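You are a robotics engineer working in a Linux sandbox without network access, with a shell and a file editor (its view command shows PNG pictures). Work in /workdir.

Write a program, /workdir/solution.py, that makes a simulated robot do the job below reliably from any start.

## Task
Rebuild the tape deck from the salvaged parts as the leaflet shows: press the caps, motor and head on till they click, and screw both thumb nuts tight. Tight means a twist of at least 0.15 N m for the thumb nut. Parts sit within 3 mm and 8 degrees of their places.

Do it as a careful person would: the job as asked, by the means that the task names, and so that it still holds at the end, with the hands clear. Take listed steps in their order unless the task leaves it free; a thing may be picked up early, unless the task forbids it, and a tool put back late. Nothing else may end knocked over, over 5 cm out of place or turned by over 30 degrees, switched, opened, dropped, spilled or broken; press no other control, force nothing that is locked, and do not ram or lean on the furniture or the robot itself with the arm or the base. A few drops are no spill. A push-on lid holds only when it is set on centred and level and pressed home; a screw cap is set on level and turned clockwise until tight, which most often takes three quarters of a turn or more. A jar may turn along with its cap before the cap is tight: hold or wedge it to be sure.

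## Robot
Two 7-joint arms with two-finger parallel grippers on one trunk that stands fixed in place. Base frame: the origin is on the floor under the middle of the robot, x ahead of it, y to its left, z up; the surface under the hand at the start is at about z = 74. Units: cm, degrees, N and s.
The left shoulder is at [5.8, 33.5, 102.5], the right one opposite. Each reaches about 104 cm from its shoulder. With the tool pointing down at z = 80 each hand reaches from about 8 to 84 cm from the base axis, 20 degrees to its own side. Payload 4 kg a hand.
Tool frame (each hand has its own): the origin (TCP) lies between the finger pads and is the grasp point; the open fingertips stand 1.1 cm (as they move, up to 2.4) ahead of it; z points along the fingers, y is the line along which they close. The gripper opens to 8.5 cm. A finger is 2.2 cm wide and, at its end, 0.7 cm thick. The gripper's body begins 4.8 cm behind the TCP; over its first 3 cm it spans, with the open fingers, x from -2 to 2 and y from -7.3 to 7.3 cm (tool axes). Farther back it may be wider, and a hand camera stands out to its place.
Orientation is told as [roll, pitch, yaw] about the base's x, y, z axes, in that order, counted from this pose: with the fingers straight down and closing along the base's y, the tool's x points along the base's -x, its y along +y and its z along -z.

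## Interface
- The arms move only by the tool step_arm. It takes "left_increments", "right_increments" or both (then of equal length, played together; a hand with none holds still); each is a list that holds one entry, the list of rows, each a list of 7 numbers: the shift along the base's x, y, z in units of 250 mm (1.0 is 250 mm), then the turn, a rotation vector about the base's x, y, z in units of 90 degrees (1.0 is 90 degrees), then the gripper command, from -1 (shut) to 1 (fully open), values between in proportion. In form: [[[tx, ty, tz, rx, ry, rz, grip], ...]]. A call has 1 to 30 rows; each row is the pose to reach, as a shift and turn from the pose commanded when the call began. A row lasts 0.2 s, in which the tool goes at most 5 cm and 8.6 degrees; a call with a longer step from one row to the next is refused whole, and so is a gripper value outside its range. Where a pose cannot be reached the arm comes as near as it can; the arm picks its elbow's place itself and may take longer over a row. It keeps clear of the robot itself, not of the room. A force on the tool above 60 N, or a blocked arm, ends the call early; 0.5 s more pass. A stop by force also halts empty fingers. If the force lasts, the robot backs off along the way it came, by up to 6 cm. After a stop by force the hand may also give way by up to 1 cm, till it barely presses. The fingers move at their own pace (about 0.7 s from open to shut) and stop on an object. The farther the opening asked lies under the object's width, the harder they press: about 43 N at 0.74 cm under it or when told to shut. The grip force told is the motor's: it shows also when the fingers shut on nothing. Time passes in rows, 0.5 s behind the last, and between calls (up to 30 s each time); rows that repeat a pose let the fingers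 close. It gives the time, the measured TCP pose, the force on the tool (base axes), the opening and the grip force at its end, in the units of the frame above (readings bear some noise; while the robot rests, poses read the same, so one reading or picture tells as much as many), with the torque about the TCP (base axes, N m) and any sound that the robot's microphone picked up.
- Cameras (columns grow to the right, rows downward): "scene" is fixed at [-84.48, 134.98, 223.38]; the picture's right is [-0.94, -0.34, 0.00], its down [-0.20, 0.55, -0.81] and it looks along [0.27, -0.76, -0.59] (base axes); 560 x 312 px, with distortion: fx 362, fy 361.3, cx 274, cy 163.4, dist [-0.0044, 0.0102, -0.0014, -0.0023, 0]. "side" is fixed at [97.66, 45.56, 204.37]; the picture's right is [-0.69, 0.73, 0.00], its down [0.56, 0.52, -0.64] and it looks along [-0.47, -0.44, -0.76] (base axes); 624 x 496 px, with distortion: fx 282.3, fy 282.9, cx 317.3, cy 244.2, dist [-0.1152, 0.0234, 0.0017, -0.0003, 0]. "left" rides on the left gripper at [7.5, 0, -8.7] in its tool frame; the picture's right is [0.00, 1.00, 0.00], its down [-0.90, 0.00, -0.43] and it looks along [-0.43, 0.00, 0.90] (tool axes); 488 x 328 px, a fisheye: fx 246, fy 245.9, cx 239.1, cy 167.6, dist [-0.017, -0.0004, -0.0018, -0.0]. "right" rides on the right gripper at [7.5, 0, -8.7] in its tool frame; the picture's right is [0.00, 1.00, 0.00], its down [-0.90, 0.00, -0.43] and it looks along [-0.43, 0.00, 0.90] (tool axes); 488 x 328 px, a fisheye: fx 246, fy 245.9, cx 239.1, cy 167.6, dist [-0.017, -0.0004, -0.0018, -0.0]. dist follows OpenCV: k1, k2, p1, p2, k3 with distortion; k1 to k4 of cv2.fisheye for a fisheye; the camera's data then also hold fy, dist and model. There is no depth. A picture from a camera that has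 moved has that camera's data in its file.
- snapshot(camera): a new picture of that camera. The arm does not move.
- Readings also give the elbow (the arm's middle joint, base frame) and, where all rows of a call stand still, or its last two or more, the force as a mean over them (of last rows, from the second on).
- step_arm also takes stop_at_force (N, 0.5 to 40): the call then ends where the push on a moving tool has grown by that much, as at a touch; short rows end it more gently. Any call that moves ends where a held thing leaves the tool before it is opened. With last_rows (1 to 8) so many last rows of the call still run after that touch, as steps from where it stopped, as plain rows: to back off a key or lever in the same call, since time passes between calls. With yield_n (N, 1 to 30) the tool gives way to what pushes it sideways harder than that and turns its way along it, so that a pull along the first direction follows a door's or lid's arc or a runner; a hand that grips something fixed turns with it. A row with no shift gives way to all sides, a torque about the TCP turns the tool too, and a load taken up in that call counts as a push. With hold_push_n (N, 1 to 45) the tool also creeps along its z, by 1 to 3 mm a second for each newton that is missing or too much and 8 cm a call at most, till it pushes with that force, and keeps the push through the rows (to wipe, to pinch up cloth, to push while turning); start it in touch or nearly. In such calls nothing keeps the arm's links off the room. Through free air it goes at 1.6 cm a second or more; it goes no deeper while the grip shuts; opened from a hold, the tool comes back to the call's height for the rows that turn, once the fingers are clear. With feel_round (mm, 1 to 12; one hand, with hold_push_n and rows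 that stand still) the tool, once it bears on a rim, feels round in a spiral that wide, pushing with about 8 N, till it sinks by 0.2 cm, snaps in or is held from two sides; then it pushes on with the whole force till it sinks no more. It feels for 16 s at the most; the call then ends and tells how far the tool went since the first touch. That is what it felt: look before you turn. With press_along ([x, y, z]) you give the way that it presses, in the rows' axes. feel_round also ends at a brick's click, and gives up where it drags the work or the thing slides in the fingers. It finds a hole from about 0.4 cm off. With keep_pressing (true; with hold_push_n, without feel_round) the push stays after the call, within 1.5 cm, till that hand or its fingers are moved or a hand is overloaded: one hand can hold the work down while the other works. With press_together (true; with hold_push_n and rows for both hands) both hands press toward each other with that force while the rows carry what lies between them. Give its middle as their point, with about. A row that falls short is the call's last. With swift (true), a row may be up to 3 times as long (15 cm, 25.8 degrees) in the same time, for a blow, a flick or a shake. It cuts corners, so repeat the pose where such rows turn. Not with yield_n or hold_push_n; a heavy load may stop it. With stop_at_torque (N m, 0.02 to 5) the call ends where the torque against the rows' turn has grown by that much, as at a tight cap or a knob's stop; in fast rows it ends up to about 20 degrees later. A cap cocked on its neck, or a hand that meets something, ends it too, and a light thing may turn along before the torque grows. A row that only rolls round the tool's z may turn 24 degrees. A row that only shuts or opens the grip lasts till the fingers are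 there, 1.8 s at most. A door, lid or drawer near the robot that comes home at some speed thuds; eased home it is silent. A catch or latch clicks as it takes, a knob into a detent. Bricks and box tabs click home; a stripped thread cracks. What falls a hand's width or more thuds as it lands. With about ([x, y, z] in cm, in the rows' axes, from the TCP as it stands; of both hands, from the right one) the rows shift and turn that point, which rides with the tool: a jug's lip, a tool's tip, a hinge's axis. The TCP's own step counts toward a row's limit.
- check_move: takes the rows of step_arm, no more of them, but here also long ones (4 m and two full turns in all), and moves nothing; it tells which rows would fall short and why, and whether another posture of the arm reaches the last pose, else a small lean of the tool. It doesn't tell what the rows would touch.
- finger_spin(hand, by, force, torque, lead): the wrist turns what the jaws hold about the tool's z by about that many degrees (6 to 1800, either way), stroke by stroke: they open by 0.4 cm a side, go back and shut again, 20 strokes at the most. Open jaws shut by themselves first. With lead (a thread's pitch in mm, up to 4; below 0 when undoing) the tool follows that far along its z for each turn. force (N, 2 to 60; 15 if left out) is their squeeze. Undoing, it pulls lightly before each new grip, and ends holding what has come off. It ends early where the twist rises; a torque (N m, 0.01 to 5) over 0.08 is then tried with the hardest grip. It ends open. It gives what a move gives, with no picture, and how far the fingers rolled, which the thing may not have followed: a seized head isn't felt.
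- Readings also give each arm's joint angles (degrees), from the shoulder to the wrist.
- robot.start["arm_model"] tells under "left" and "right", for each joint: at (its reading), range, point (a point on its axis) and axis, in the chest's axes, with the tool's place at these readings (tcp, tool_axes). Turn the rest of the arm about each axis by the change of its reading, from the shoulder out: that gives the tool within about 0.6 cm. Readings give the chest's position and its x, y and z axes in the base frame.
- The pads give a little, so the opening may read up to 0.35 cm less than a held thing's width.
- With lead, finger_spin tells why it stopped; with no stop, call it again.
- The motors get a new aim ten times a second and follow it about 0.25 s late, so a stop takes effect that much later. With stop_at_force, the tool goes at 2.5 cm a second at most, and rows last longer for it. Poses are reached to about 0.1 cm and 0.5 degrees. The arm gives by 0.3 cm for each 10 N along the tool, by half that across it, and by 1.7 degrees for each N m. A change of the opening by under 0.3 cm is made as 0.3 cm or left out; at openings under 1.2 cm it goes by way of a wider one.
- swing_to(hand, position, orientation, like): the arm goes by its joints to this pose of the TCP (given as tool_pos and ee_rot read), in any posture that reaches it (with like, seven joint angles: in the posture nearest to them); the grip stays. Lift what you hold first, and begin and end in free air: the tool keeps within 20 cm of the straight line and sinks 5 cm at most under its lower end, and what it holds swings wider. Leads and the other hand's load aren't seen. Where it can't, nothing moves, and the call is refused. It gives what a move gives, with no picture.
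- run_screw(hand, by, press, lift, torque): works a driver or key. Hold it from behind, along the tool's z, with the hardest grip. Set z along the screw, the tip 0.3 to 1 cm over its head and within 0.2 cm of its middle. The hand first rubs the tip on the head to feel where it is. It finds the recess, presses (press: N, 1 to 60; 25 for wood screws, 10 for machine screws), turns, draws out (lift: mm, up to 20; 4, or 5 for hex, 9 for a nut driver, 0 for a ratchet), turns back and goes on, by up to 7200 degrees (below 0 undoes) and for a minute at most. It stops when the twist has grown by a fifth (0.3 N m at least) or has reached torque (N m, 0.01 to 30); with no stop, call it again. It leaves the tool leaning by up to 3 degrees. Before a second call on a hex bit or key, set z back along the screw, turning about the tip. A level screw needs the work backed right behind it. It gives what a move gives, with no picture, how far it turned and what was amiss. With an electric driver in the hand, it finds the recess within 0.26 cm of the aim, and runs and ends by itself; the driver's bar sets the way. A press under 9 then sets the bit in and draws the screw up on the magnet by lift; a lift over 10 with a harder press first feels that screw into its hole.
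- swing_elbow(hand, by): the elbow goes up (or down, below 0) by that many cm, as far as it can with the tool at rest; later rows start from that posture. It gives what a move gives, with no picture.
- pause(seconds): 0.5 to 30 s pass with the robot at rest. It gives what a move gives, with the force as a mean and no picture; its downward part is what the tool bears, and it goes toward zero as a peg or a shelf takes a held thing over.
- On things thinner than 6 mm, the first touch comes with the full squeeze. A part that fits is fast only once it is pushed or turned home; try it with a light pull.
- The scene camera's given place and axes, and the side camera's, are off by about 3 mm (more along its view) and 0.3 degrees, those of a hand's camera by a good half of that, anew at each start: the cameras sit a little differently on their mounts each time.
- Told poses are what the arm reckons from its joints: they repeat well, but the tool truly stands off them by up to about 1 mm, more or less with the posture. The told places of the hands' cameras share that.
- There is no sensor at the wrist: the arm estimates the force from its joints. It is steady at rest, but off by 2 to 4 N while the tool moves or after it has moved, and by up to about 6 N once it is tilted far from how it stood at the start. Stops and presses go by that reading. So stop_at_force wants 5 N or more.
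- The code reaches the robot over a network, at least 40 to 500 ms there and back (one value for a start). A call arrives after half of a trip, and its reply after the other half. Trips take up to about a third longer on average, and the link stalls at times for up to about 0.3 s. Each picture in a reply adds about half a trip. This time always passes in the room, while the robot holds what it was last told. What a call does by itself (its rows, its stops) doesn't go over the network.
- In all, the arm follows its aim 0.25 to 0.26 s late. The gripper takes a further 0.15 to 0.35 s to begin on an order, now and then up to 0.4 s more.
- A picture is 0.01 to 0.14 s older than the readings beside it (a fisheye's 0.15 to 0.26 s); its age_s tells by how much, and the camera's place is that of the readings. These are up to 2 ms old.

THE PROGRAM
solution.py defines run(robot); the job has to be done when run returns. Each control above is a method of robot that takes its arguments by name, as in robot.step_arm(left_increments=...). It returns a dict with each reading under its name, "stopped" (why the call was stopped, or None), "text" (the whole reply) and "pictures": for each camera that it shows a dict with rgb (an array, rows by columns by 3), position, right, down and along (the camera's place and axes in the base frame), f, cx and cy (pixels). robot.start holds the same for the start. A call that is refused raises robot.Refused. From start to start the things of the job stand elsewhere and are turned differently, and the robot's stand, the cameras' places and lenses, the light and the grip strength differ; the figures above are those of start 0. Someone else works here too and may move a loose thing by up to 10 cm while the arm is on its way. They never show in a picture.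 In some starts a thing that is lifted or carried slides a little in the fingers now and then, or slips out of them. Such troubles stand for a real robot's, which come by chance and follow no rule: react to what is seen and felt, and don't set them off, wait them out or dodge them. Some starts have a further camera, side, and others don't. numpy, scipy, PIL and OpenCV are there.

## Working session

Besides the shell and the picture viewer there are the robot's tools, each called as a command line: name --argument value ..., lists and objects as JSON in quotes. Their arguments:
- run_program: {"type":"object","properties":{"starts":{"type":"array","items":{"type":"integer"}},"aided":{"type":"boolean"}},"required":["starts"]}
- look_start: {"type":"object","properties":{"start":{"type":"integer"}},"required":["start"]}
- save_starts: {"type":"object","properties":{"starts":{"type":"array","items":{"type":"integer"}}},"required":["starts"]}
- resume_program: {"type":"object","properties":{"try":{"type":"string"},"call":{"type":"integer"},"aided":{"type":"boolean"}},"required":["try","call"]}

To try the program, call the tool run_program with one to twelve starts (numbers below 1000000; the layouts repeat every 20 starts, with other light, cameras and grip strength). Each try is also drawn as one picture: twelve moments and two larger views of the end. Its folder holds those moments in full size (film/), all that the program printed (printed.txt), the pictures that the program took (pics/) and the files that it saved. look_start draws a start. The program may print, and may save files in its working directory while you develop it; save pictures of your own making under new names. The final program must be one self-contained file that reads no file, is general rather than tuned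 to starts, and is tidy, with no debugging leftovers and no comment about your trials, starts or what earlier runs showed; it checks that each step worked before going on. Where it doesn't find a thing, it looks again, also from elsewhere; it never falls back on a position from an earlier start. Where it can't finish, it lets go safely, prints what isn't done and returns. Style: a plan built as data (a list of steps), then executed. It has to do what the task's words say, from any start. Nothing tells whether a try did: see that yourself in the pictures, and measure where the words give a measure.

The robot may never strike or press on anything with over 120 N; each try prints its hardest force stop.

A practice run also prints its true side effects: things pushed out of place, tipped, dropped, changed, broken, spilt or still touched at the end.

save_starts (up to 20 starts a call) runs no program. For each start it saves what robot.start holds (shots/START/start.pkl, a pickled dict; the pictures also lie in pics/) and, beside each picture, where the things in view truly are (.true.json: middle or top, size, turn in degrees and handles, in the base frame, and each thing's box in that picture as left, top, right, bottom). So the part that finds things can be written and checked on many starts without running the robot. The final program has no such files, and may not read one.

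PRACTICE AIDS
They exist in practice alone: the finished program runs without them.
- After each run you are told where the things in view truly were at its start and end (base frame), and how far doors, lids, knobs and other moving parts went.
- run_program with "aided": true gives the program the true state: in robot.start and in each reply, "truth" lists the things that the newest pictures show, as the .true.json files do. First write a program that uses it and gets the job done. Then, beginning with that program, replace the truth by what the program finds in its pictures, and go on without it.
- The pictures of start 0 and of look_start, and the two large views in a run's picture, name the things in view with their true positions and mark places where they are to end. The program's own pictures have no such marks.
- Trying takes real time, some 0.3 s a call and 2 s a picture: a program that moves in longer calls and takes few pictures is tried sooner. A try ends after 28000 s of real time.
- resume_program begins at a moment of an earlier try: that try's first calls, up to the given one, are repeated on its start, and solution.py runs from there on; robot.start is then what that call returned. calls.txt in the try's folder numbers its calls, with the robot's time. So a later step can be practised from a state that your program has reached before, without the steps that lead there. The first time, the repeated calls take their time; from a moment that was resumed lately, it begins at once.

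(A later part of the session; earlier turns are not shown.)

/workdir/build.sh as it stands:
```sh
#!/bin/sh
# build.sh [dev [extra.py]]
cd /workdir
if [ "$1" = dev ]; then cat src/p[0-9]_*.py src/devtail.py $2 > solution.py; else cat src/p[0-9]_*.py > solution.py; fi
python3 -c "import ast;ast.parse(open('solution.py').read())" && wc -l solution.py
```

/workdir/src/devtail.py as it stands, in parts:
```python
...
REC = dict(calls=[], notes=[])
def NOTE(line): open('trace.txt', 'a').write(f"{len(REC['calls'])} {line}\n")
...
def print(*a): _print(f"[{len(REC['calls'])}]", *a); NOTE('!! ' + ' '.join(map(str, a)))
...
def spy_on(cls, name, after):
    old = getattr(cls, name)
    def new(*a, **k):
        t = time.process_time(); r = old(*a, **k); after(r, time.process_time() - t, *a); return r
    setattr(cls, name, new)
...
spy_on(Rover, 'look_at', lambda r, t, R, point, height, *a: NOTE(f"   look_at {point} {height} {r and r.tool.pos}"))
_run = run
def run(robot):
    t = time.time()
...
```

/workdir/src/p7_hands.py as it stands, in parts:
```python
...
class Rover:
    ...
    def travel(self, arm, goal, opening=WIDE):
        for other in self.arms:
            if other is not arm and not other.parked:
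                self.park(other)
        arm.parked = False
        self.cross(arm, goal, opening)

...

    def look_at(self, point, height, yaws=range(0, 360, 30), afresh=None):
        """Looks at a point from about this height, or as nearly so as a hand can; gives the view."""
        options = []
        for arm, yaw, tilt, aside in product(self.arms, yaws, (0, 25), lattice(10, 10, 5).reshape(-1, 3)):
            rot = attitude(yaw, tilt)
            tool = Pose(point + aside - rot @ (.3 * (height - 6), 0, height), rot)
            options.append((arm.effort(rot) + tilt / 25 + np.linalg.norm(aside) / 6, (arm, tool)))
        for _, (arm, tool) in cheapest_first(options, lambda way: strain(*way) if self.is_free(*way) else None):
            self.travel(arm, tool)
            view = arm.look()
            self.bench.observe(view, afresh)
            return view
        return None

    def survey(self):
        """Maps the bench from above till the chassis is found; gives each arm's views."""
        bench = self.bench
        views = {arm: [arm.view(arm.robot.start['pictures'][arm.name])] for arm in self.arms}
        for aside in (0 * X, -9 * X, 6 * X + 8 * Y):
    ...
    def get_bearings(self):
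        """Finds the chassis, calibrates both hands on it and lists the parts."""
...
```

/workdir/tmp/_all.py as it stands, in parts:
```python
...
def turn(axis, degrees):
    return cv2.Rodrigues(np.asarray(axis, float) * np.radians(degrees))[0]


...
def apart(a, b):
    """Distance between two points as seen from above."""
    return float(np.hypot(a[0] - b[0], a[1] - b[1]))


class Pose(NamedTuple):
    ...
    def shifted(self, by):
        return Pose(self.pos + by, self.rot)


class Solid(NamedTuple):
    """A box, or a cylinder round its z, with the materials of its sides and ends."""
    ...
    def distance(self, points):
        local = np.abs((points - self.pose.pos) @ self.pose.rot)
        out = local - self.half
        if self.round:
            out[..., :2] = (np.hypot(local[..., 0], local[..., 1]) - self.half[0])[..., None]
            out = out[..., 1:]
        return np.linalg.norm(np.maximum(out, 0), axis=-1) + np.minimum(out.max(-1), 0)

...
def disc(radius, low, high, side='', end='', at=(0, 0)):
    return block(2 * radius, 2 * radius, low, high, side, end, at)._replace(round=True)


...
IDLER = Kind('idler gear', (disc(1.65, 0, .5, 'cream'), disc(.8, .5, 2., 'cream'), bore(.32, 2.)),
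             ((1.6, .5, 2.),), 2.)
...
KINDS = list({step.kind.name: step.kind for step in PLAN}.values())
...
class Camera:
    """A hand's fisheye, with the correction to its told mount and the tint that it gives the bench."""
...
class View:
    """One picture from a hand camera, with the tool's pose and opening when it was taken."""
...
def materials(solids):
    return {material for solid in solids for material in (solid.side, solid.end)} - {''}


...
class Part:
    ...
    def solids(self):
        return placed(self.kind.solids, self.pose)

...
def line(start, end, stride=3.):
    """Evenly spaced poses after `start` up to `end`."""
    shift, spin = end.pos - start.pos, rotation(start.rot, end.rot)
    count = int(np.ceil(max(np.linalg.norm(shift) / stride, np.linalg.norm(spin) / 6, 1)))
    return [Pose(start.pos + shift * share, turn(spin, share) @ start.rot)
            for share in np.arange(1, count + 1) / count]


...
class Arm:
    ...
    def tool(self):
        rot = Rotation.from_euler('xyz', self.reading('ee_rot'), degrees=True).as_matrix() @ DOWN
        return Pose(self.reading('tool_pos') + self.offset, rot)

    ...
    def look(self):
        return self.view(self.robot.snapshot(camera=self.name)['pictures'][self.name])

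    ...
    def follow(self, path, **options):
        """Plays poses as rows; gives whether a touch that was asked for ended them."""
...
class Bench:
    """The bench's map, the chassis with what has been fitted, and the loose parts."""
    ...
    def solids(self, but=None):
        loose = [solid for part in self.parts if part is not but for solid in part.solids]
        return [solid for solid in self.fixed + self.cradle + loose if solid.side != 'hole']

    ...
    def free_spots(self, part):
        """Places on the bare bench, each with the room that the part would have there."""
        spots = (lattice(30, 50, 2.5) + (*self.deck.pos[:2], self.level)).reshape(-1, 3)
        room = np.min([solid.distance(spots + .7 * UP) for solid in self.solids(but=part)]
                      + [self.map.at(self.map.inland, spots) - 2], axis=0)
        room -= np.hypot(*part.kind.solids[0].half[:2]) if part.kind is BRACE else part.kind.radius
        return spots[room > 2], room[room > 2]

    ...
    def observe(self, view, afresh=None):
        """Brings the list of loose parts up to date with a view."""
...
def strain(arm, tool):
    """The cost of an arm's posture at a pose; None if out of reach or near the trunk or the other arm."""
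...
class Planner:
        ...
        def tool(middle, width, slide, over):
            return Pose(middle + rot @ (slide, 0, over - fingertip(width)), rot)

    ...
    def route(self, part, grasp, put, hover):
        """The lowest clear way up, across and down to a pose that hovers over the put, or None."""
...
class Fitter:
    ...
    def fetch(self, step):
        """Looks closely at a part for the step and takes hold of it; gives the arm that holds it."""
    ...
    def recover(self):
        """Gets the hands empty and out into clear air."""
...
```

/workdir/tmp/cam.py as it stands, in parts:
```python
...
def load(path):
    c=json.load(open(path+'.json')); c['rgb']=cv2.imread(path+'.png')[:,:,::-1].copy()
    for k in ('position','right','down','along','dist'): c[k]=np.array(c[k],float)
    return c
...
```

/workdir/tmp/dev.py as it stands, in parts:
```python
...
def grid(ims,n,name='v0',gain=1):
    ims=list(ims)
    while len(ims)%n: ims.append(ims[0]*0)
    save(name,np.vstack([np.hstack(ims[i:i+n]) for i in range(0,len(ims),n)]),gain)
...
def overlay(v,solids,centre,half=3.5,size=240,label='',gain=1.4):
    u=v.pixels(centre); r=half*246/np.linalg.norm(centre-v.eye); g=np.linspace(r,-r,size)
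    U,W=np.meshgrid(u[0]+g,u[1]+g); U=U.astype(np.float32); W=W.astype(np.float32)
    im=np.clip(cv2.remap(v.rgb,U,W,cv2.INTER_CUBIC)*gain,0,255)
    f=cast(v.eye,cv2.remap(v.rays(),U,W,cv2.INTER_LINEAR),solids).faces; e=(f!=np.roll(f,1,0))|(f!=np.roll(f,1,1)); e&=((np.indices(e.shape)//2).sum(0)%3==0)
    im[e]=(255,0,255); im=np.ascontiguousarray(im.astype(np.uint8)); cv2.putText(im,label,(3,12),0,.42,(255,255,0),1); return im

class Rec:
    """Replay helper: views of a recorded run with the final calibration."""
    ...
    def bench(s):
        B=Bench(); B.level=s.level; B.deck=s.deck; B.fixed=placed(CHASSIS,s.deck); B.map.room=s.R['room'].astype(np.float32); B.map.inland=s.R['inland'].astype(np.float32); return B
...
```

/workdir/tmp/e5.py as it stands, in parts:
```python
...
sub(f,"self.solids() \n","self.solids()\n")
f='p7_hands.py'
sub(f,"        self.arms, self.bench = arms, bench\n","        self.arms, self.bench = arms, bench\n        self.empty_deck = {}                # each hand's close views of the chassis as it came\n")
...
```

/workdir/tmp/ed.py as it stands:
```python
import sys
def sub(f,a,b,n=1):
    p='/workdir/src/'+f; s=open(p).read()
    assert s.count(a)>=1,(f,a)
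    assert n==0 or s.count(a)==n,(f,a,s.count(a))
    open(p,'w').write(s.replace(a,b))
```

View /workdir/tmp/v0.png

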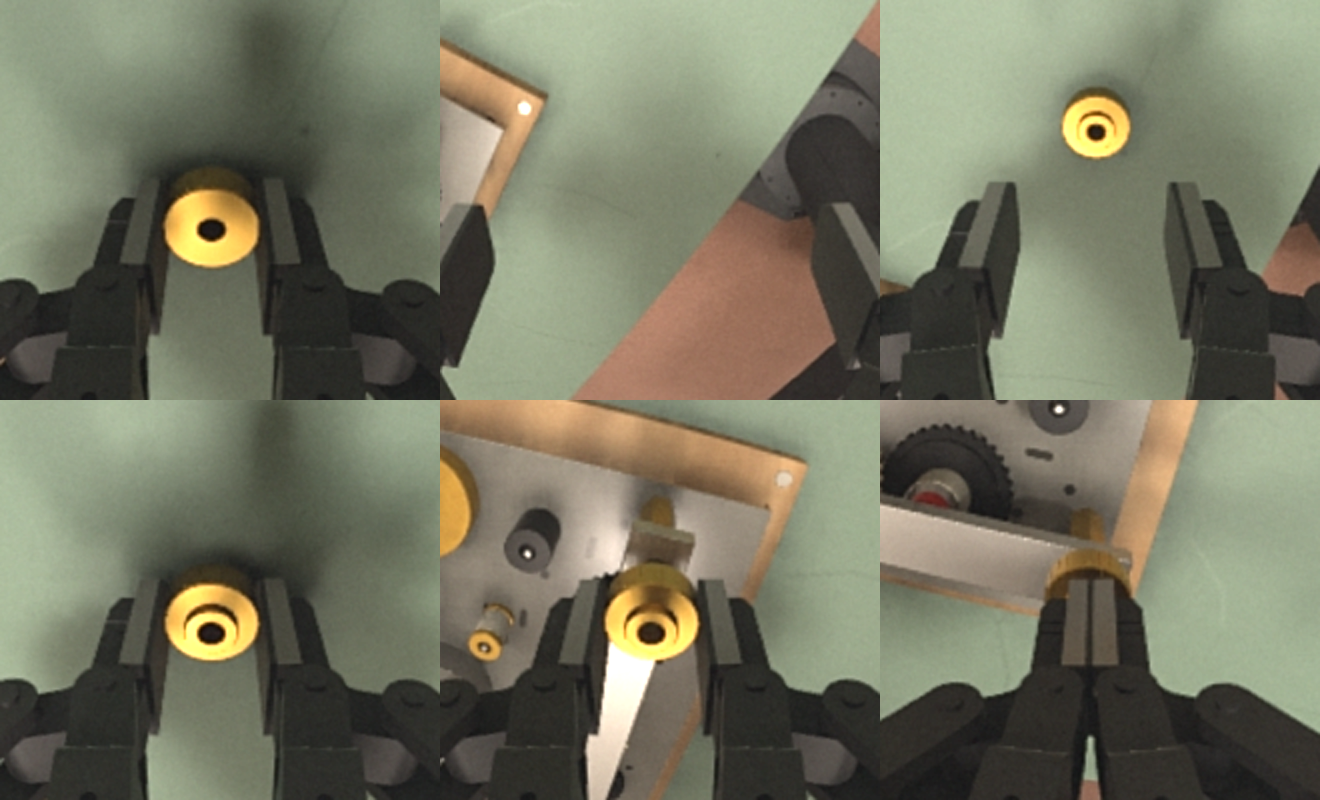

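```bash
cd /workdir
python3 - <<'EOF'
import sys; sys.path.insert(0,'/workdir/tmp')
from ed import sub
sub('p7_hands.py','''    def look_at(self, point, height, yaws=range(0, 360, 30), afresh=None):
        """Looks at a point from about this height, or as nearly so as a hand can; gives the view."""
''','''    def view_of(self, point, height, yaws):
        """A view of a point from about this height, or as nearly so as a hand can; None if none can."""
''')
sub('p7_hands.py','''            self.travel(arm, tool)
            view = arm.look()
            self.bench.observe(view, afresh)
            return view
        return None
''','''            self.travel(arm, tool)
            return arm.look()
        return None

    def look_at(self, point, height, yaws=range(0, 360, 30), afresh=None):
        """Takes a view of a point and notes what it shows."""
        if view := self.view_of(point, height, yaws):
            self.bench.observe(view, afresh)
        return view
''')
sub('devtail.py','_run = run\n','''spy_on(Arm, 'look', lambda v, t, arm: setattr(v, 'n', len(REC['calls'])))
_run = run
''')
EOF
cat > src/x_data.py <<'EOF'

# ---- dev: drops parts on the bench or the chassis and records views of them
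TRUE = {'motor': 'loading motor', 'flywheel': 'capstan flywheel'}
def truths(kind):
    for k, kw, L in REC['calls'][::-1]:
        if k == 'snapshot': return [x for x in L.get('truth') or [] if x['name'] == TRUE.get(kind.name, kind.name)]
def toss(F, step, rng, on_deck):
    B = F.bench; arm = F.fetch(step); a = F.hop.route[0]
    arm.go(a); high = a.shifted(UP * max(0, 86.5 - a.pos[2])); arm.go(high)
    if on_deck: spot, z = B.deck([rng.uniform(-9, 7), rng.uniform(-13, 13), 0]), 85.5
    else:
        spots, room = B.free_spots(Part(step.kind, Pose(np.zeros(3))))
        ok = [s for s in spots if apart(s, a.pos) < 14 and B.map.at(B.map.inland, s) > 10 and strain(arm, Pose(s + 10 * UP, a.rot)) is not None]
        spot, z = (ok[rng.integers(len(ok))] if ok else a.pos), rng.uniform(80, 86)
    way = turn(UP, rng.uniform(0, 360))[:, 0]
    rot = a.rot if on_deck or rng.random() < .25 else turn(a.rot[:, 1], rng.choice([-1, 1]) * rng.uniform(15, 35)) @ a.rot
    end = Pose(np.array([*spot[:2], z]), rot)
    try: arm.go(Pose(np.array([*spot[:2], 86.5]), rot)); arm.go(end.shifted(-1.5 * way))
    except Setback: pass
    load, arm.load = arm.load, None; arm.asked = min(arm.opening + 2, WIDE)
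    try: arm.follow(line(arm.tool, arm.tool.shifted(3 * way), 1.))
    except Setback: pass
    arm.follow([arm.tool] * 10)
    return np.array([*arm.tool.pos[:2], B.level])
def sample(F, step, last, rng):
    B, R, kind = F.bench, F.rover, step.kind
    before = list(B.parts); around = B.solids(); B.fallen = [kind]
    wide = R.look_at(last, 17); T = truths(kind)
    fresh = lambda p, k: all(apart(p, o.middle) > 1.5 for o in before if o.kind is k) and all(s.distance(np.array(p)) > -.01 or s.side == '' for s in B.fixed)
    T = sorted([t for t in T if fresh(t['centre'], kind)], key=lambda t: apart(t['centre'], last))
    new = sorted([p for p in B.parts if p.kind.grips and fresh(p.middle, p.kind)], key=lambda p: apart(p.middle, last))
    point = np.array(T[0]['centre']) if T else new[0].middle if new and apart(new[0].middle, last) < 15 else last
    on_deck = BOARD.at(B.deck).distance(np.array([*point[:2], B.level + .5])) < 3
    views, refs = [], []
    if on_deck:
        arm = max(F.arms, key=lambda arm: len(R.empty_deck[arm]) - arm.parked / 2)
        for earlier in R.empty_deck[arm][:6]:
            R.travel(arm, earlier.tool); views.append(arm.look().n); refs.append(earlier.n); T += truths(kind)
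    close = []
    if point[2] > 70:
        for s in (30, 150, 270):
            v = R.view_of(point, 8, (s - 30, s, s + 30))
            if v: close.append(v.n); T += truths(kind)
    T = [t for t in T if apart(t['centre'], point) < 3]
    REC['notes'].append(dict(tag='sample', kind=kind.name, wide=wide and wide.n, close=close, views=views, refs=refs, last=last, point=point, truth=T[-1] if T else None,
                             seen=[(p.kind.name, tuple(p.pose)) for p in B.parts if apart(p.middle, point) < 3], solids=[(tuple(s.pose), *s[1:]) for s in around]))
    NOTE(f"sample {kind.name} deck={on_deck} at {point} tilt {T and T[-1]['tilt']} seen {[(p.kind.name, round(p.lean)) for p in B.parts if apart(p.middle, point) < 3]}")
    B.fallen = []; B.wanted.remove(kind)
    B.parts = [p for p in before if apart(p.middle, point) > 2]
    if not on_deck: B.fixed = B.fixed + [disc(kind.radius + .5, 0, max(2.4, 2 * (point[2] - B.level))).at(Pose(np.array([*point[:2], B.level])))]
def _run(robot):
    F = Fitter(robot); F.rover.get_bearings()
    rng = np.random.default_rng(int(abs(robot.start['pictures']['left']['rgb'].sum())))
    steps = [s for s in PLAN if s.kind is not BRACE]; role = {}
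    needs = {4: 2, 5: 3, 14: 13, 15: 14}
    for i, s in enumerate(steps):
        role[i] = 'fit' if s.kind is not NUT and rng.random() < (.5 if i in needs else .3) and role.get(needs.get(i), 'fit') == 'fit' else 'bench'
    rest = [i for i in role if role[i] == 'bench']; rng.shuffle(rest); used = set()
    for i in rest:
        colours = materials(steps[i].kind.solids) - {'hole'}
        if len(used) < 5 and not colours & used and sum(r == 'deck' for r in role.values()) < 4: role[i] = 'deck'; used |= colours
    for phase in ('fit', 'bench', 'deck'):
        for i, s in enumerate(steps):
            if role[i] != phase: continue
            try:
                if phase == 'fit': F.ATTEMPTS = 3; F.fit(s); continue
                try: last = toss(F, s._replace(seat=(-4, 0, 5), rim=5.), rng, phase == 'deck')
                except Setback as e:
                    arm = next((a for a in F.arms if a.dropped), None); F.recover()
                    if arm is None: NOTE(f'skip {s.kind.name} {e}'); continue
                    last = np.array([*F.bench.lost[s.kind.name][:2], F.bench.level])
                sample(F, s, last, rng)
            except (Stuck, Setback) as e: NOTE(f'SKIP {s.kind.name} {e}'); F.recover()
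EOF
sed -i 's/^_run = run$/_run = run/' src/devtail.py && ./build.sh dev src/x_data.py
```

```text
2002 solution.py
```

run_program --starts '[41,42,43,45,47,49,50,54,56,58]' --aided true

```text
start 41: the program ran to its end; ended at 1590 s after 762 calls; force stops 0; side effects: none; picture: runs/022_start41/film.png
truly, at the start (base frame, cm): reel table middle [35.0, 34.8, 75.1], turned 100.0 degrees; idler gear middle [60.9, 16.7, 75.0], turned -94.0 degrees; guide roller middle [31.5, 10.5, 75.2], turned 155.0 degrees; reel table middle [45.0, 31.1, 75.1], turned 108.0 degrees; idler gear middle [65.0, 33.8, 75.0], turned 101.0 degrees; guide roller middle [31.5, -41.0, 75.2], turned 61.0 degrees; cam gear middle [42.4, 41.0, 75.0], turned -18.0 degrees; capstan flywheel middle [43.2, -34.1, 75.1], turned 5.0 degrees; pinch roller middle [55.8, -15.3, 75.0], turned -15.0 degrees; lower drum middle [44.2, -17.3, 74.9], turned -154.0 degrees; upper drum middle [59.1, -22.6, 74.8], turned -40.0 degrees; cross brace middle [57.5, 34.0, 75.8], turned -90.0 degrees; loading motor middle [36.3, 49.5, 75.2], turned 49.0 degrees; audio head middle [32.8, -22.3, 74.8], turned -155.0 degrees; drum cap middle [61.9, -13.3, 74.7], turned -75.0 degrees; reel cap middle [27.5, 27.0, 74.6], turned 66.0 degrees
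truly, at the end (base frame, cm): reel table middle [45.2, 12.6, 78.2], turned 14.0 degrees; idler gear middle [60.0, 10.1, 75.0], turned -77.0 degrees; guide roller middle [27.7, 33.2, 74.7], turned -169.0 degrees; reel table middle [40.0, 27.1, 75.1], turned 111.0 degrees; idler gear middle [65.0, 33.8, 75.0], turned 101.0 degrees; cam gear middle [52.4, 14.6, 77.6], turned -19.0 degrees; capstan flywheel middle [38.3, -42.2, 75.1], turned 3.0 degrees; pinch roller middle [56.9, -14.1, 74.9], turned 36.0 degrees; lower drum middle [45.1, -21.0, 74.9], turned -154.0 degrees; upper drum middle [48.7, 12.8, 79.2], turned -33.0 degrees; cross brace middle [57.5, 34.0, 75.8], turned -90.0 degrees; loading motor middle [54.5, 22.6, 75.2], turned -31.0 degrees; audio head middle [37.4, -23.1, 75.3], turned -152.0 degrees; drum cap middle [49.2, -7.4, 77.3], turned -53.0 degrees; reel cap middle [37.0, 22.6, 74.8], turned 108.0 degrees; thumb nut middle [33.5, -13.9, 74.7], turned 40.0 degrees
[762] pics 161 cpu 61 real 1155

start 42: the program ran to its end; ended at 1365 s after 723 calls; force stops 0; side effects: none; picture: runs/022_start42/film.png
truly, at the start (base frame, cm): reel table middle [34.8, -3.9, 75.1], turned 174.0 degrees; idler gear middle [48.7, 12.9, 75.0], turned -82.0 degrees; guide roller middle [49.6, -28.6, 75.2], turned -122.0 degrees; reel table middle [41.0, 30.6, 75.1], turned -140.0 degrees; idler gear middle [43.4, 17.7, 75.0], turned -85.0 degrees; guide roller middle [54.9, -53.0, 75.2], turned -169.0 degrees; cam gear middle [56.2, 22.7, 75.0], turned -18.0 degrees; capstan flywheel middle [38.9, -30.3, 75.1], turned 152.0 degrees; pinch roller middle [63.0, -50.8, 75.0], turned -149.0 degrees; lower drum middle [50.9, -38.1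, 74.9], turned 9.0 degrees; upper drum middle [64.5, -37.6, 74.8], turned -139.0 degrees; cross brace middle [62.5, 19.0, 75.8], turned -90.0 degrees; loading motor middle [81.3, 15.0, 75.2], turned 80.0 degrees; audio head middle [38.5, -54.5, 74.8], turned 170.0 degrees; drum cap middle [66.2, -15.8, 74.7], turned 150.0 degrees; reel cap middle [50.6, 7.1, 74.6], turned -47.0 degrees
truly, at the end (base frame, cm): 
[136] motor: it has shifted in the fingers
[140] left hand: something is in the way of setting it down
[723] pics 124 cpu 52 real 1083

start 43: the program ran to its end; ended at 1654 s after 705 calls; force stops 0; side effects: none; picture: runs/022_start43/film.png
truly, at the start (base frame, cm): reel table middle [35.1, 32.6, 75.1], turned -32.0 degrees; idler gear middle [31.9, -3.9, 75.0], turned -109.0 degrees; guide roller middle [35.6, -17.0, 75.2], turned -93.0 degrees; reel table middle [44.8, 30.9, 75.1], turned -69.0 degrees; idler gear middle [40.9, 46.0, 75.0], turned 174.0 degrees; guide roller middle [34.5, -13.1, 75.2], turned 68.0 degrees; cam gear middle [32.2, 43.0, 75.0], turned -29.0 degrees; capstan flywheel middle [30.4, -39.0, 75.1], turned 58.0 degrees; pinch roller middle [41.7, -13.1, 75.0], turned -105.0 degrees; lower drum middle [55.2, -17.1, 74.9], turned -162.0 degrees; upper drum middle [66.3, -21.1, 74.8], turned 73.0 degrees; cross brace middle [57.5, 34.0, 75.8], turned -90.0 degrees; loading motor middle [52.9, 48.6, 75.2], turned -64.0 degrees; audio head middle [30.8, 4.1, 74.8], turned -44.0 degrees; drum cap middle [57.7, -30.4, 74.7], turned -12.0 degrees; reel cap middle [60.5, 5.6, 74.6], turned 61.0 degrees
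truly, at the end (base frame, cm): reel table middle [50.6, 27.9, 75.1], turned -157.0 degrees; idler gear middle [43.0, 3.2, 77.6], turned -111.0 degrees; guide roller middle [34.4, -11.6, 74.7], turned 130.0 degrees; reel table middle [41.5, 22.6, 75.5], turned 17.0 degrees; idler gear middle [37.0, 41.7, 75.0], turned 168.0 degrees; guide roller middle [46.0, -25.2, 74.7], turned 75.0 degrees; cam gear middle [52.4, 14.6, 77.6], turned -27.0 degrees; capstan flywheel middle [52.7, -5.0, 77.7], turned 29.0 degrees; pinch roller middle [47.5, -4.7, 77.6], turned -92.0 degrees; lower drum middle [57.3, -24.1, 74.9], turned -167.0 degrees; upper drum middle [42.1, -4.6, 79.3], turned -4.0 degrees; cross brace middle [57.5, 34.0, 75.8], turned -90.0 degrees; loading motor middle [52.9, 48.6, 75.2], turned -64.0 degrees; audio head middle [30.4, 8.1, 74.8], turned -32.0 degrees; drum cap middle [43.9, -32.4, 74.7], turned -33.0 degrees; reel cap middle [60.1, 4.5, 74.8], turned 171.0 degrees
[705] pics 136 cpu 72 real 1193

start 45: the program ran to its end; ended at 1483 s after 717 calls; force stops 0; side effects: none; picture: runs/022_start45/film.png
truly, at the start (base frame, cm): reel table middle [38.7, 28.2, 75.1], turned 128.0 degrees; idler gear middle [63.9, 33.6, 75.0], turned -131.0 degrees; guide roller middle [33.1, 15.7, 75.2], turned -125.0 degrees; reel table middle [45.1, 46.5, 75.1], turned 14.0 degrees; idler gear middle [52.3, 35.1, 75.0], turned -2.0 degrees; guide roller middle [28.5, -5.5, 75.2], turned -82.0 degrees; cam gear middle [48.9, 27.2, 75.0], turned 75.0 degrees; capstan flywheel middle [57.1, -15.9, 75.1], turned -33.0 degrees; pinch roller middle [32.4, -40.5, 75.0], turned 25.0 degrees; lower drum middle [30.9, 1.8, 74.9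], turned 173.0 degrees; upper drum middle [38.8, -34.3, 74.8], turned -85.0 degrees; cross brace middle [57.5, 34.0, 75.8], turned -90.0 degrees; loading motor middle [62.7, 19.9, 75.2], turned -6.0 degrees; audio head middle [45.2, -30.2, 74.8], turned -41.0 degrees; drum cap middle [61.9, 0.6, 74.7], turned 28.0 degrees; reel cap middle [30.1, 11.5, 74.6], turned -26.0 degrees
truly, at the end (base frame, cm): reel table middle [36.5, 31.8, 75.5], turned 85.0 degrees; idler gear middle [43.0, 3.2, 77.6], turned -131.0 degrees; guide roller middle [48.8, 10.9, 77.8], turned -122.0 degrees; reel table middle [36.0, 39.3, 75.1], turned 12.0 degrees; idler gear middle [59.8, 3.8, 75.0], turned 5.0 degrees; guide roller middle [49.7, 12.0, 77.3], turned 63.0 degrees; cam gear middle [46.6, 38.6, 75.0], turned 89.0 degrees; capstan flywheel middle [52.3, -27.6, 75.1], turned -50.0 degrees; pinch roller middle [47.5, -4.8, 77.6], turned -3.0 degrees; lower drum middle [32.1, 4.6, 74.9], turned 168.0 degrees; upper drum middle [51.9, 9.7, 78.5], turned -91.0 degrees; cross brace middle [57.5, 34.0, 75.8], turned -90.0 degrees; loading motor middle [69.6, 31.5, 75.3], turned -123.0 degrees; audio head middle [44.9, -22.1, 74.8], turned -55.0 degrees; drum cap middle [56.2, -14.1, 75.1], turned 179.0 degrees; reel cap middle [29.2, 33.4, 74.6], turned -71.0 degrees
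[717] pics 136 cpu 63 real 1123

start 47: the program ran to its end; ended at 1444 s after 693 calls; force stops 0; side effects: td nut on the floor; picture: runs/022_start47/film.png
truly, at the start (base frame, cm): reel table middle [28.1, 10.5, 75.1], turned 17.0 degrees; idler gear middle [72.7, 14.5, 75.0], turned -78.0 degrees; guide roller middle [49.3, -46.2, 75.2], turned 164.0 degrees; reel table middle [43.3, 17.5, 75.1], turned 158.0 degrees; idler gear middle [65.7, 27.7, 75.0], turned -33.0 degrees; guide roller middle [34.6, -8.1, 75.2], turned 46.0 degrees; cam gear middle [39.8, 27.5, 75.0], turned 162.0 degrees; capstan flywheel middle [31.6, -17.3, 75.1], turned 31.0 degrees; pinch roller middle [48.7, -40.1, 75.0], turned -162.0 degrees; lower drum middle [38.9, -31.8, 74.9], turned 17.0 degrees; upper drum middle [36.4, -42.6, 74.8], turned -38.0 degrees; cross brace middle [57.5, 19.0, 75.8], turned -90.0 degrees; loading motor middle [28.5, -6.9, 75.2], turned 167.0 degrees; audio head middle [47.2, -29.9, 74.8], turned 136.0 degrees; drum cap middle [30.8, -33.1, 74.7], turned -20.0 degrees; reel cap middle [53.5, 14.3, 74.6], turned -21.0 degrees
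truly, at the end (base frame, cm): reel table middle [43.0, -16.1, 77.7], turned -10.0 degrees; idler gear middle [55.4, -30.8, 75.2], turned 68.0 degrees; reel table middle [43.0, -3.8, 77.7], turned 158.0 degrees; idler gear middle [70.4, 22.6, 75.0], turned -57.0 degrees; guide roller middle [48.9, -4.2, 77.8], turned 47.0 degrees; cam gear middle [39.9, -8.6, 77.6], turned -172.0 degrees; capstan flywheel middle [31.5, -17.7, 75.1], turned 31.0 degrees; lower drum middle [51.4, -9.5, 77.5], turned 15.0 degrees; upper drum middle [51.4, -9.5, 79.2], turned -45.0 degrees; cross brace middle [57.5, 19.0, 75.8], turned -90.0 degrees; loading motor middle [25.4, -5.6, 75.5], turned 144.0 degrees; drum cap middle [51.4, -9.5, 80.8], turned -19.0 degrees; reel cap middle [30.0, 2.6, 74.8], turned -87.0 degrees; reel cap middle [43.1, 14.7, 74.6], turned 44.0 degrees; thumb nut middle [61.6, -9.5, 74.7], turned 101.0 degrees; tape deck leaflet middle [78.5, -18.0, 87.3], turned -94.0 degrees
[693] pics 124 cpu 77 real 1126

start 49: the program ran to its end; ended at 1503 s after 731 calls; force stops 0; side effects: none; picture: runs/022_start49/film.png
truly, at the start (base frame, cm): reel table middle [45.2, 37.9, 75.1], turned 65.0 degrees; idler gear middle [32.2, -7.9, 75.0], turned -32.0 degrees; guide roller middle [49.1, -21.9, 75.2], turned -119.0 degrees; reel table middle [33.3, 7.1, 75.1], turned -90.0 degrees; idler gear middle [44.0, 19.1, 75.0], turned 91.0 degrees; guide roller middle [58.6, -34.9, 75.2], turned 161.0 degrees; cam gear middle [37.5, 21.0, 75.0], turned -125.0 degrees; capstan flywheel middle [42.8, -38.8, 75.1], turned 101.0 degrees; pinch roller middle [58.6, -28.8, 75.0], turned 8.0 degrees; lower drum middle [38.1, -24.3, 74.9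], turned -108.0 degrees; upper drum middle [66.5, -10.1, 74.8], turned -90.0 degrees; cross brace middle [62.5, 29.0, 75.8], turned -90.0 degrees; loading motor middle [36.1, -0.4, 75.2], turned -108.0 degrees; audio head middle [53.9, -18.9, 74.8], turned 120.0 degrees; drum cap middle [73.0, -33.7, 74.7], turned 136.0 degrees; reel cap middle [43.8, 24.2, 74.6], turned 41.0 degrees
truly, at the end (base frame, cm): reel table middle [49.9, 31.3, 75.1], turned 66.0 degrees; idler gear middle [51.1, 0.1, 77.6], turned -11.0 degrees; reel table middle [33.2, 9.4, 75.1], turned -104.0 degrees; idler gear middle [46.8, 18.4, 75.0], turned 118.0 degrees; guide roller middle [48.2, -0.8, 77.8], turned 134.0 degrees; cam gear middle [34.6, 16.2, 75.0], turned -125.0 degrees; capstan flywheel middle [57.6, -10.0, 77.7], turned 86.0 degrees; pinch roller middle [48.2, -30.4, 74.9], turned -129.0 degrees; lower drum middle [39.1, -22.2, 74.9], turned -86.0 degrees; upper drum middle [65.7, -9.7, 74.8], turned -91.0 degrees; cross brace middle [62.5, 29.0, 75.8], turned -90.0 degrees; loading motor middle [64.0, 14.8, 75.3], turned -64.0 degrees; audio head middle [58.2, -4.8, 77.9], turned -90.0 degrees; reel cap middle [56.2, 36.0, 74.8], turned -175.0 degrees; thumb nut middle [63.7, -0.4, 74.7], turned -115.0 degrees; reel cap middle [54.0, 26.2, 74.6], turned 7.0 degrees
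[731] pics 143 cpu 51 real 1111

start 50: the program ran to its end; ended at 1561 s after 779 calls; force stops 0; side effects: none; picture: runs/022_start50/film.png
truly, at the start (base frame, cm): reel table middle [40.8, 7.2, 75.1], turned 121.0 degrees; idler gear middle [48.5, 2.0, 75.0], turned 122.0 degrees; guide roller middle [50.3, 16.4, 75.2], turned -29.0 degrees; reel table middle [45.8, 23.3, 75.1], turned 141.0 degrees; idler gear middle [84.5, 31.7, 75.0], turned 56.0 degrees; guide roller middle [47.1, -24.8, 75.2], turned 13.0 degrees; cam gear middle [44.4, 41.8, 75.0], turned 82.0 degrees; capstan flywheel middle [46.6, -11.2, 75.1], turned 66.0 degrees; pinch roller middle [57.0, -46.6, 75.0], turned 2.0 degrees; lower drum middle [73.8, -16.2, 74.9], turned -164.0 degrees; upper drum middle [66.5, -28.5, 74.8], turned -94.0 degrees; cross brace middle [72.5, 34.0, 75.8], turned -90.0 degrees; loading motor middle [60.6, 38.1, 75.2], turned -27.0 degrees; audio head middle [76.5, -30.8, 74.8], turned 31.0 degrees; drum cap middle [45.9, -3.3, 74.7], turned -13.0 degrees; reel cap middle [55.5, 41.0, 74.6], turned -43.0 degrees
truly, at the end (base frame, cm): 
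[108] reel table: the fingers did not close on it
[114] reel table: it is not where it was
[779] pics 133 cpu 56 real 1187

start 54: the program ran to its end; ended at 1276 s after 670 calls; force stops 0; side effects: none; picture: runs/022_start54/film.png
truly, at the start (base frame, cm): reel table middle [40.0, 4.7, 75.1], turned 133.0 degrees; idler gear middle [70.1, 6.6, 75.0], turned -17.0 degrees; guide roller middle [39.2, 11.7, 75.2], turned 90.0 degrees; reel table middle [50.1, 33.1, 75.1], turned -15.0 degrees; idler gear middle [49.9, 43.4, 75.0], turned -99.0 degrees; guide roller middle [44.4, -11.2, 75.2], turned 172.0 degrees; cam gear middle [43.3, 24.6, 75.0], turned -88.0 degrees; capstan flywheel middle [47.4, -36.0, 75.1], turned 69.0 degrees; pinch roller middle [47.6, -28.6, 75.0], turned 92.0 degrees; lower drum middle [66.7, -35.6, 74.9], turned -20.0 degrees; upper drum middle [47.0, -19.7, 74.8], turned -26.0 degrees; cross brace middle [67.5, 34.0, 75.8], turned -90.0 degrees; loading motor middle [58.5, 36.8, 75.2], turned 172.0 degrees; audio head middle [35.5, -11.3, 74.8], turned -174.0 degrees; drum cap middle [54.4, -43.0, 74.7], turned 62.0 degrees; reel cap middle [72.6, 23.8, 74.6], turned 137.0 degrees
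truly, at the end (base frame, cm): reel table middle [53.0, -1.2, 77.7], turned 107.0 degrees; idler gear middle [53.0, 6.8, 77.6], turned -18.0 degrees; guide roller middle [45.4, 26.8, 74.7], turned 76.0 degrees; reel table middle [53.0, 11.2, 77.7], turned -16.0 degrees; idler gear middle [60.9, 35.8, 75.2], turned 46.0 degrees; guide roller middle [56.2, 1.0, 77.3], turned 86.0 degrees; cam gear middle [62.4, 14.5, 77.6], turned -89.0 degrees; capstan flywheel middle [46.6, -35.9, 75.1], turned 66.0 degrees; pinch roller middle [48.2, -43.5, 75.0], turned 94.0 degrees; lower drum middle [61.5, 5.5, 77.5], turned 9.0 degrees; upper drum middle [61.4, 5.5, 79.2], turned -29.0 degrees; cross brace middle [67.5, 34.0, 75.8], turned -90.0 degrees; loading motor middle [57.0, 15.5, 78.4], turned 116.0 degrees; audio head middle [57.6, 6.7, 77.4], turned -70.0 degrees; drum cap middle [39.8, -0.7, 74.7], turned 85.0 degrees; reel cap middle [53.0, 11.2, 79.5], turned 137.0 degrees
[110] reel table: it slipped out of the fingers
[231] motor: it slipped out of the fingers
[341] upper drum: it is not where it was
[411] right hand: it slipped out of the fingers
[670] pics 115 cpu 42 real 1006

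start 56: the program ran to its end; ended at 1316 s after 706 calls; force stops 0; side effects: none; picture: runs/022_start56/film.png
truly, at the start (base frame, cm): reel table middle [55.4, 27.1, 75.1], turned 171.0 degrees; idler gear middle [43.1, 39.4, 75.0], turned -92.0 degrees; guide roller middle [33.1, -7.2, 75.2], turned -47.0 degrees; reel table middle [36.9, 19.8, 75.1], turned -82.0 degrees; idler gear middle [66.0, 12.5, 75.0], turned -149.0 degrees; guide roller middle [47.9, -30.6, 75.2], turned 158.0 degrees; cam gear middle [51.4, 35.6, 75.0], turned 39.0 degrees; capstan flywheel middle [61.1, -41.6, 75.1], turned 124.0 degrees; pinch roller middle [53.5, -17.6, 75.0], turned -49.0 degrees; lower drum middle [43.9, -23.5, 74.9], turned -108.0 degrees; upper drum middle [35.6, 1.1, 74.8], turned -23.0 degrees; cross brace middle [62.5, 29.0, 75.8], turned -90.0 degrees; loading motor middle [33.9, 12.6, 75.2], turned 85.0 degrees; audio head middle [67.5, -5.0, 74.8], turned 96.0 degrees; drum cap middle [37.3, -15.9, 74.7], turned 133.0 degrees; reel cap middle [47.9, 27.1, 74.6], turned -170.0 degrees
truly, at the end (base frame, cm): reel table middle [51.2, 4.4, 78.1], turned 36.0 degrees; idler gear middle [40.5, 28.5, 75.2], turned -158.0 degrees; guide roller middle [40.5, -5.8, 74.7], turned -81.0 degrees; reel table middle [48.0, -6.2, 77.7], turned -82.0 degrees; idler gear middle [48.0, 1.8, 77.6], turned -152.0 degrees; guide roller middle [48.7, -16.6, 74.7], turned -125.0 degrees; cam gear middle [41.3, 34.6, 75.0], turned 32.0 degrees; capstan flywheel middle [57.8, -49.3, 75.1], turned 125.0 degrees; pinch roller middle [51.9, -31.9, 74.9], turned -21.0 degrees; lower drum middle [56.4, 0.5, 77.5], turned -105.0 degrees; upper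 drum middle [56.4, 0.6, 79.2], turned -22.0 degrees; cross brace middle [62.5, 29.0, 75.8], turned -90.0 degrees; loading motor middle [30.6, 46.7, 72.9], turned 171.0 degrees; audio head middle [49.8, 8.7, 77.4], turned 47.0 degrees; drum cap middle [39.0, -21.3, 75.1], turned 114.0 degrees; reel cap middle [38.7, 23.8, 74.8], turned 149.0 degrees
[706] pics 141 cpu 52 real 1261

start 58: the program ran to its end; ended at 1656 s after 726 calls; force stops 0; side effects: none; picture: runs/022_start58/film.png
truly, at the start (base frame, cm): reel table middle [30.7, 10.0, 75.1], turned -31.0 degrees; idler gear middle [40.9, 25.0, 75.0], turned -51.0 degrees; guide roller middle [43.8, -26.7, 75.2], turned 171.0 degrees; reel table middle [29.1, 27.5, 75.1], turned -158.0 degrees; idler gear middle [47.8, 14.5, 75.0], turned 53.0 degrees; guide roller middle [48.0, -56.3, 75.2], turned 142.0 degrees; cam gear middle [51.0, 31.7, 75.0], turned 50.0 degrees; capstan flywheel middle [59.1, -34.7, 75.1], turned -98.0 degrees; pinch roller middle [50.8, -26.6, 75.0], turned -74.0 degrees; lower drum middle [31.0, -0.1, 74.9], turned -179.0 degrees; upper drum middle [59.0, -23.4, 74.8], turned -37.0 degrees; cross brace middle [57.5, 24.0, 75.8], turned -90.0 degrees; loading motor middle [39.8, 18.9, 75.2], turned 156.0 degrees; audio head middle [36.2, -24.5, 74.8], turned -179.0 degrees; drum cap middle [52.2, -40.9, 74.7], turned -111.0 degrees; reel cap middle [62.1, -4.6, 74.6], turned -62.0 degrees
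truly, at the end (base frame, cm): reel table middle [43.1, 1.2, 77.7], turned -60.0 degrees; idler gear middle [51.4, -12.4, 77.8], turned -37.0 degrees; guide roller middle [48.8, -9.7, 77.8], turned 171.0 degrees; reel table middle [28.6, 28.0, 75.1], turned -166.0 degrees; idler gear middle [43.1, -3.2, 77.6], turned 53.0 degrees; cam gear middle [64.9, 30.3, 75.0], turned 55.0 degrees; capstan flywheel middle [72.6, -33.0, 75.1], turned -84.0 degrees; pinch roller middle [45.4, -8.7, 77.6], turned -73.0 degrees; lower drum middle [51.5, -4.5, 77.5], turned 121.0 degrees; upper drum middle [40.3, 1.4, 79.2], turned -41.0 degrees; cross brace middle [57.5, 24.0, 75.8], turned -90.0 degrees; loading motor middle [24.9, 28.4, 73.3], turned 178.0 degrees; audio head middle [53.2, -9.8, 77.9], turned 0.0 degrees; drum cap middle [37.5, -23.0, 74.7], turned 163.0 degrees; reel cap middle [58.1, 6.9, 74.8], turned 16.0 degrees; thumb nut middle [48.4, -48.1, 75.3], turned -73.0 degrees
[726] pics 133 cpu 47 real 1237
```

```bash
cd /workdir/tmp && cat > mkdata.py <<'EOF'
from dev import *
KN={k.name:k for k in KINDS}
out=[]
for d in sorted(glob.glob('/workdir/runs/022_*')):
    r=Rec(d.split('/')[-1])
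    for s in r.R['notes']:
        if s['tag']!='sample': continue
        def pack(n):
            v=r.views[n]; k,kw,L=r.R['calls'][n-1]; a=r.arms[v.h]
            return (v.h,L['pictures'][v.h],a.offset,tuple(v.tool),v.opening)
        s=dict(s); s['run']=d.split('start')[-1]; s['deck']=tuple(r.deck); s['level']=r.level; s['cams']=r.R['cams']
        for key in ('close','views','refs'): s[key]=[pack(n) for n in s[key]]
        s['wide']=s['wide'] and pack(s['wide']); out.append(s)
pickle.dump(out,open('samples.pkl','wb'))
from collections import defaultdict
D=defaultdict(list)
for i,s in enumerate(out):
    seen=[(n,round(Part(KN.get(n,IDLER),Pose(*p)).lean)) for n,p in s['seen']]
    D[s['kind']].append(f"{i}{'D' if s['views'] else ''}:{s['truth'] and round(s['truth']['tilt'])}>"+','.join(str(l) if n==s['kind'] else n[:4] for n,l in seen)+('' if len(s['close'])==3 else f"({len(s['close'])}v)"))
for k,v in D.items(): print(k,' '.join(v))
EOF
python3 mkdata.py; ls -la samples.pkl; python3 -c "
import pickle;s=pickle.load(open('/workdir/tmp/samples.pkl','rb'));print([x['truth'] for x in s if x['truth']][5])"
```

```text
idler gear 0:0>180 22D:0> 26:0>180 51:180>120 54:0>180 62:120>120 66:0>180 78D:0> 87D:120> 90:120>120 98:120>120 120D:120>
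reel table 1:0>0 13D:11> 16:0>0 27D:130>128 36D:130>thin,moto,thin 39:131>128 40:0>0 67:0>0 68:0>0 109D:130> 112:0>0
reel cap 2:90>90 3D:90>90 17:180>90 23:180>0 28:None>90 29:90>90 41:90>90 42:0> 55:None>0 63:90>90 69:90>90 70:90> 99:90>90 110:90> 113D:90>
motor 4D:90> 43:90>90 56:146>thin 79D:90>90 81:90>90 100:180>cam  114:179>110
flywheel 5:0>0 18:0>0 45:0>0 57:0>180 82:0>0 102:0>0 116:0>0
audio head 6:180>180 30:90>90 46:90>90 58:90>90 95D:90> 111D:90>
pinch roller 7:90>0 19:0>0 59:90>0 71:90>90 89D:None> 91:0>0 103:90>0 121D:0>
guide roller 8:90> 9:90>90 20:90>90 31:90>90 32:90> 52D:90> 60:0>0 72:90>90 80D:0> 83:90>90 92:90>90 96D:90> 104D:90>90 105D:90>90 117:0>0
lower drum 10:0>0 33:0>0 47:0>0 73:0>0
thumb nut 11:0>0 12:0>0 21:0>0 25D:None>0 35:0>0 38D:None> 49D:None>0 50:None>0 61:None>0 65D:None> 76D:180>0 77:90>90 86:None>0 93:None>0 94:None>180 107:None>90 108:None>90 118:90>90 119:90>
upper drum 14D:35> 37D:90> 53D:28> 74:0>0 84:0>0 122D:49>
drum cap 15D:0> 34:0>0 48:90>90 75:0>(1v) 85D:180>0 97:180>0 106:87>90 123:180>0
cam gear 24D:57> 44:0>180 64D:12> 88D:None> 101:0>180 115:0>180
-rw-r--r-- 1 agent agent 382497194 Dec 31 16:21 samples.pkl
{'name': 'capstan flywheel', 'centre': [38.3, -42.2, 75.1], 'size': [4.8, 4.8, 2.2], 'yaw': 3.0, 'tilt': 0, 'foot_top_z': [74.0, 76.2]}
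```

```bash
cd /workdir/tmp && cat > smp.py <<'EOF'
from dev import *
KN={k.name:k for k in KINDS}
def load():
    if not os.path.exists('/workdir/tmp/smp'):
        os.makedirs('/workdir/tmp/smp')
        for i,s in enumerate(pickle.load(open('/workdir/tmp/samples.pkl','rb'))): pickle.dump(s,open(f'/workdir/tmp/smp/{i}.pkl','wb'))
load()
CAMS={}
class S:
    def __init__(s,i):
        s.__dict__.update(pickle.load(open(f'/workdir/tmp/smp/{i}.pkl','rb'))); s.i=i; s.kind=KN[s.kind]; s.deck=Pose(*s.deck)
        def un(p):
            h,pic,off,tool,w=p
            if (s.run,h) not in CAMS: c=CAMS[s.run,h]=Camera(pic); c.mount,c.tint,_=s.cams[h]
            return View(CAMS[s.run,h],pic,off,Pose(*tool),w)
        for k in ('close','views','refs'): setattr(s,k,[un(p) for p in getattr(s,k)])
        s.wide=s.wide and un(s.wide); s.solids=[Solid(Pose(*x[0]),*x[1:]) for x in s.solids]
    def bench(s):
        B=Bench(); B.level=s.level; B.deck=s.deck; B.fixed=s.solids; return B
if __name__=='__main__':
    ims=[]
    for i in map(int,sys.argv[1:]):
        s=S(i); ims+=[overlay(v,[],s.point,3.2,150,f"{i} {s.truth and s.truth['tilt']}",1.3) for v in s.close[:2]]
    grid(ims,8)
EOF
python3 smp.py 0 51 44 39 17 23 2 7 8 6 56 100 94 107 76 97 87 120 24 64 14 37 122 95 && rm samples.pkl
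```

```text
(no output)
```

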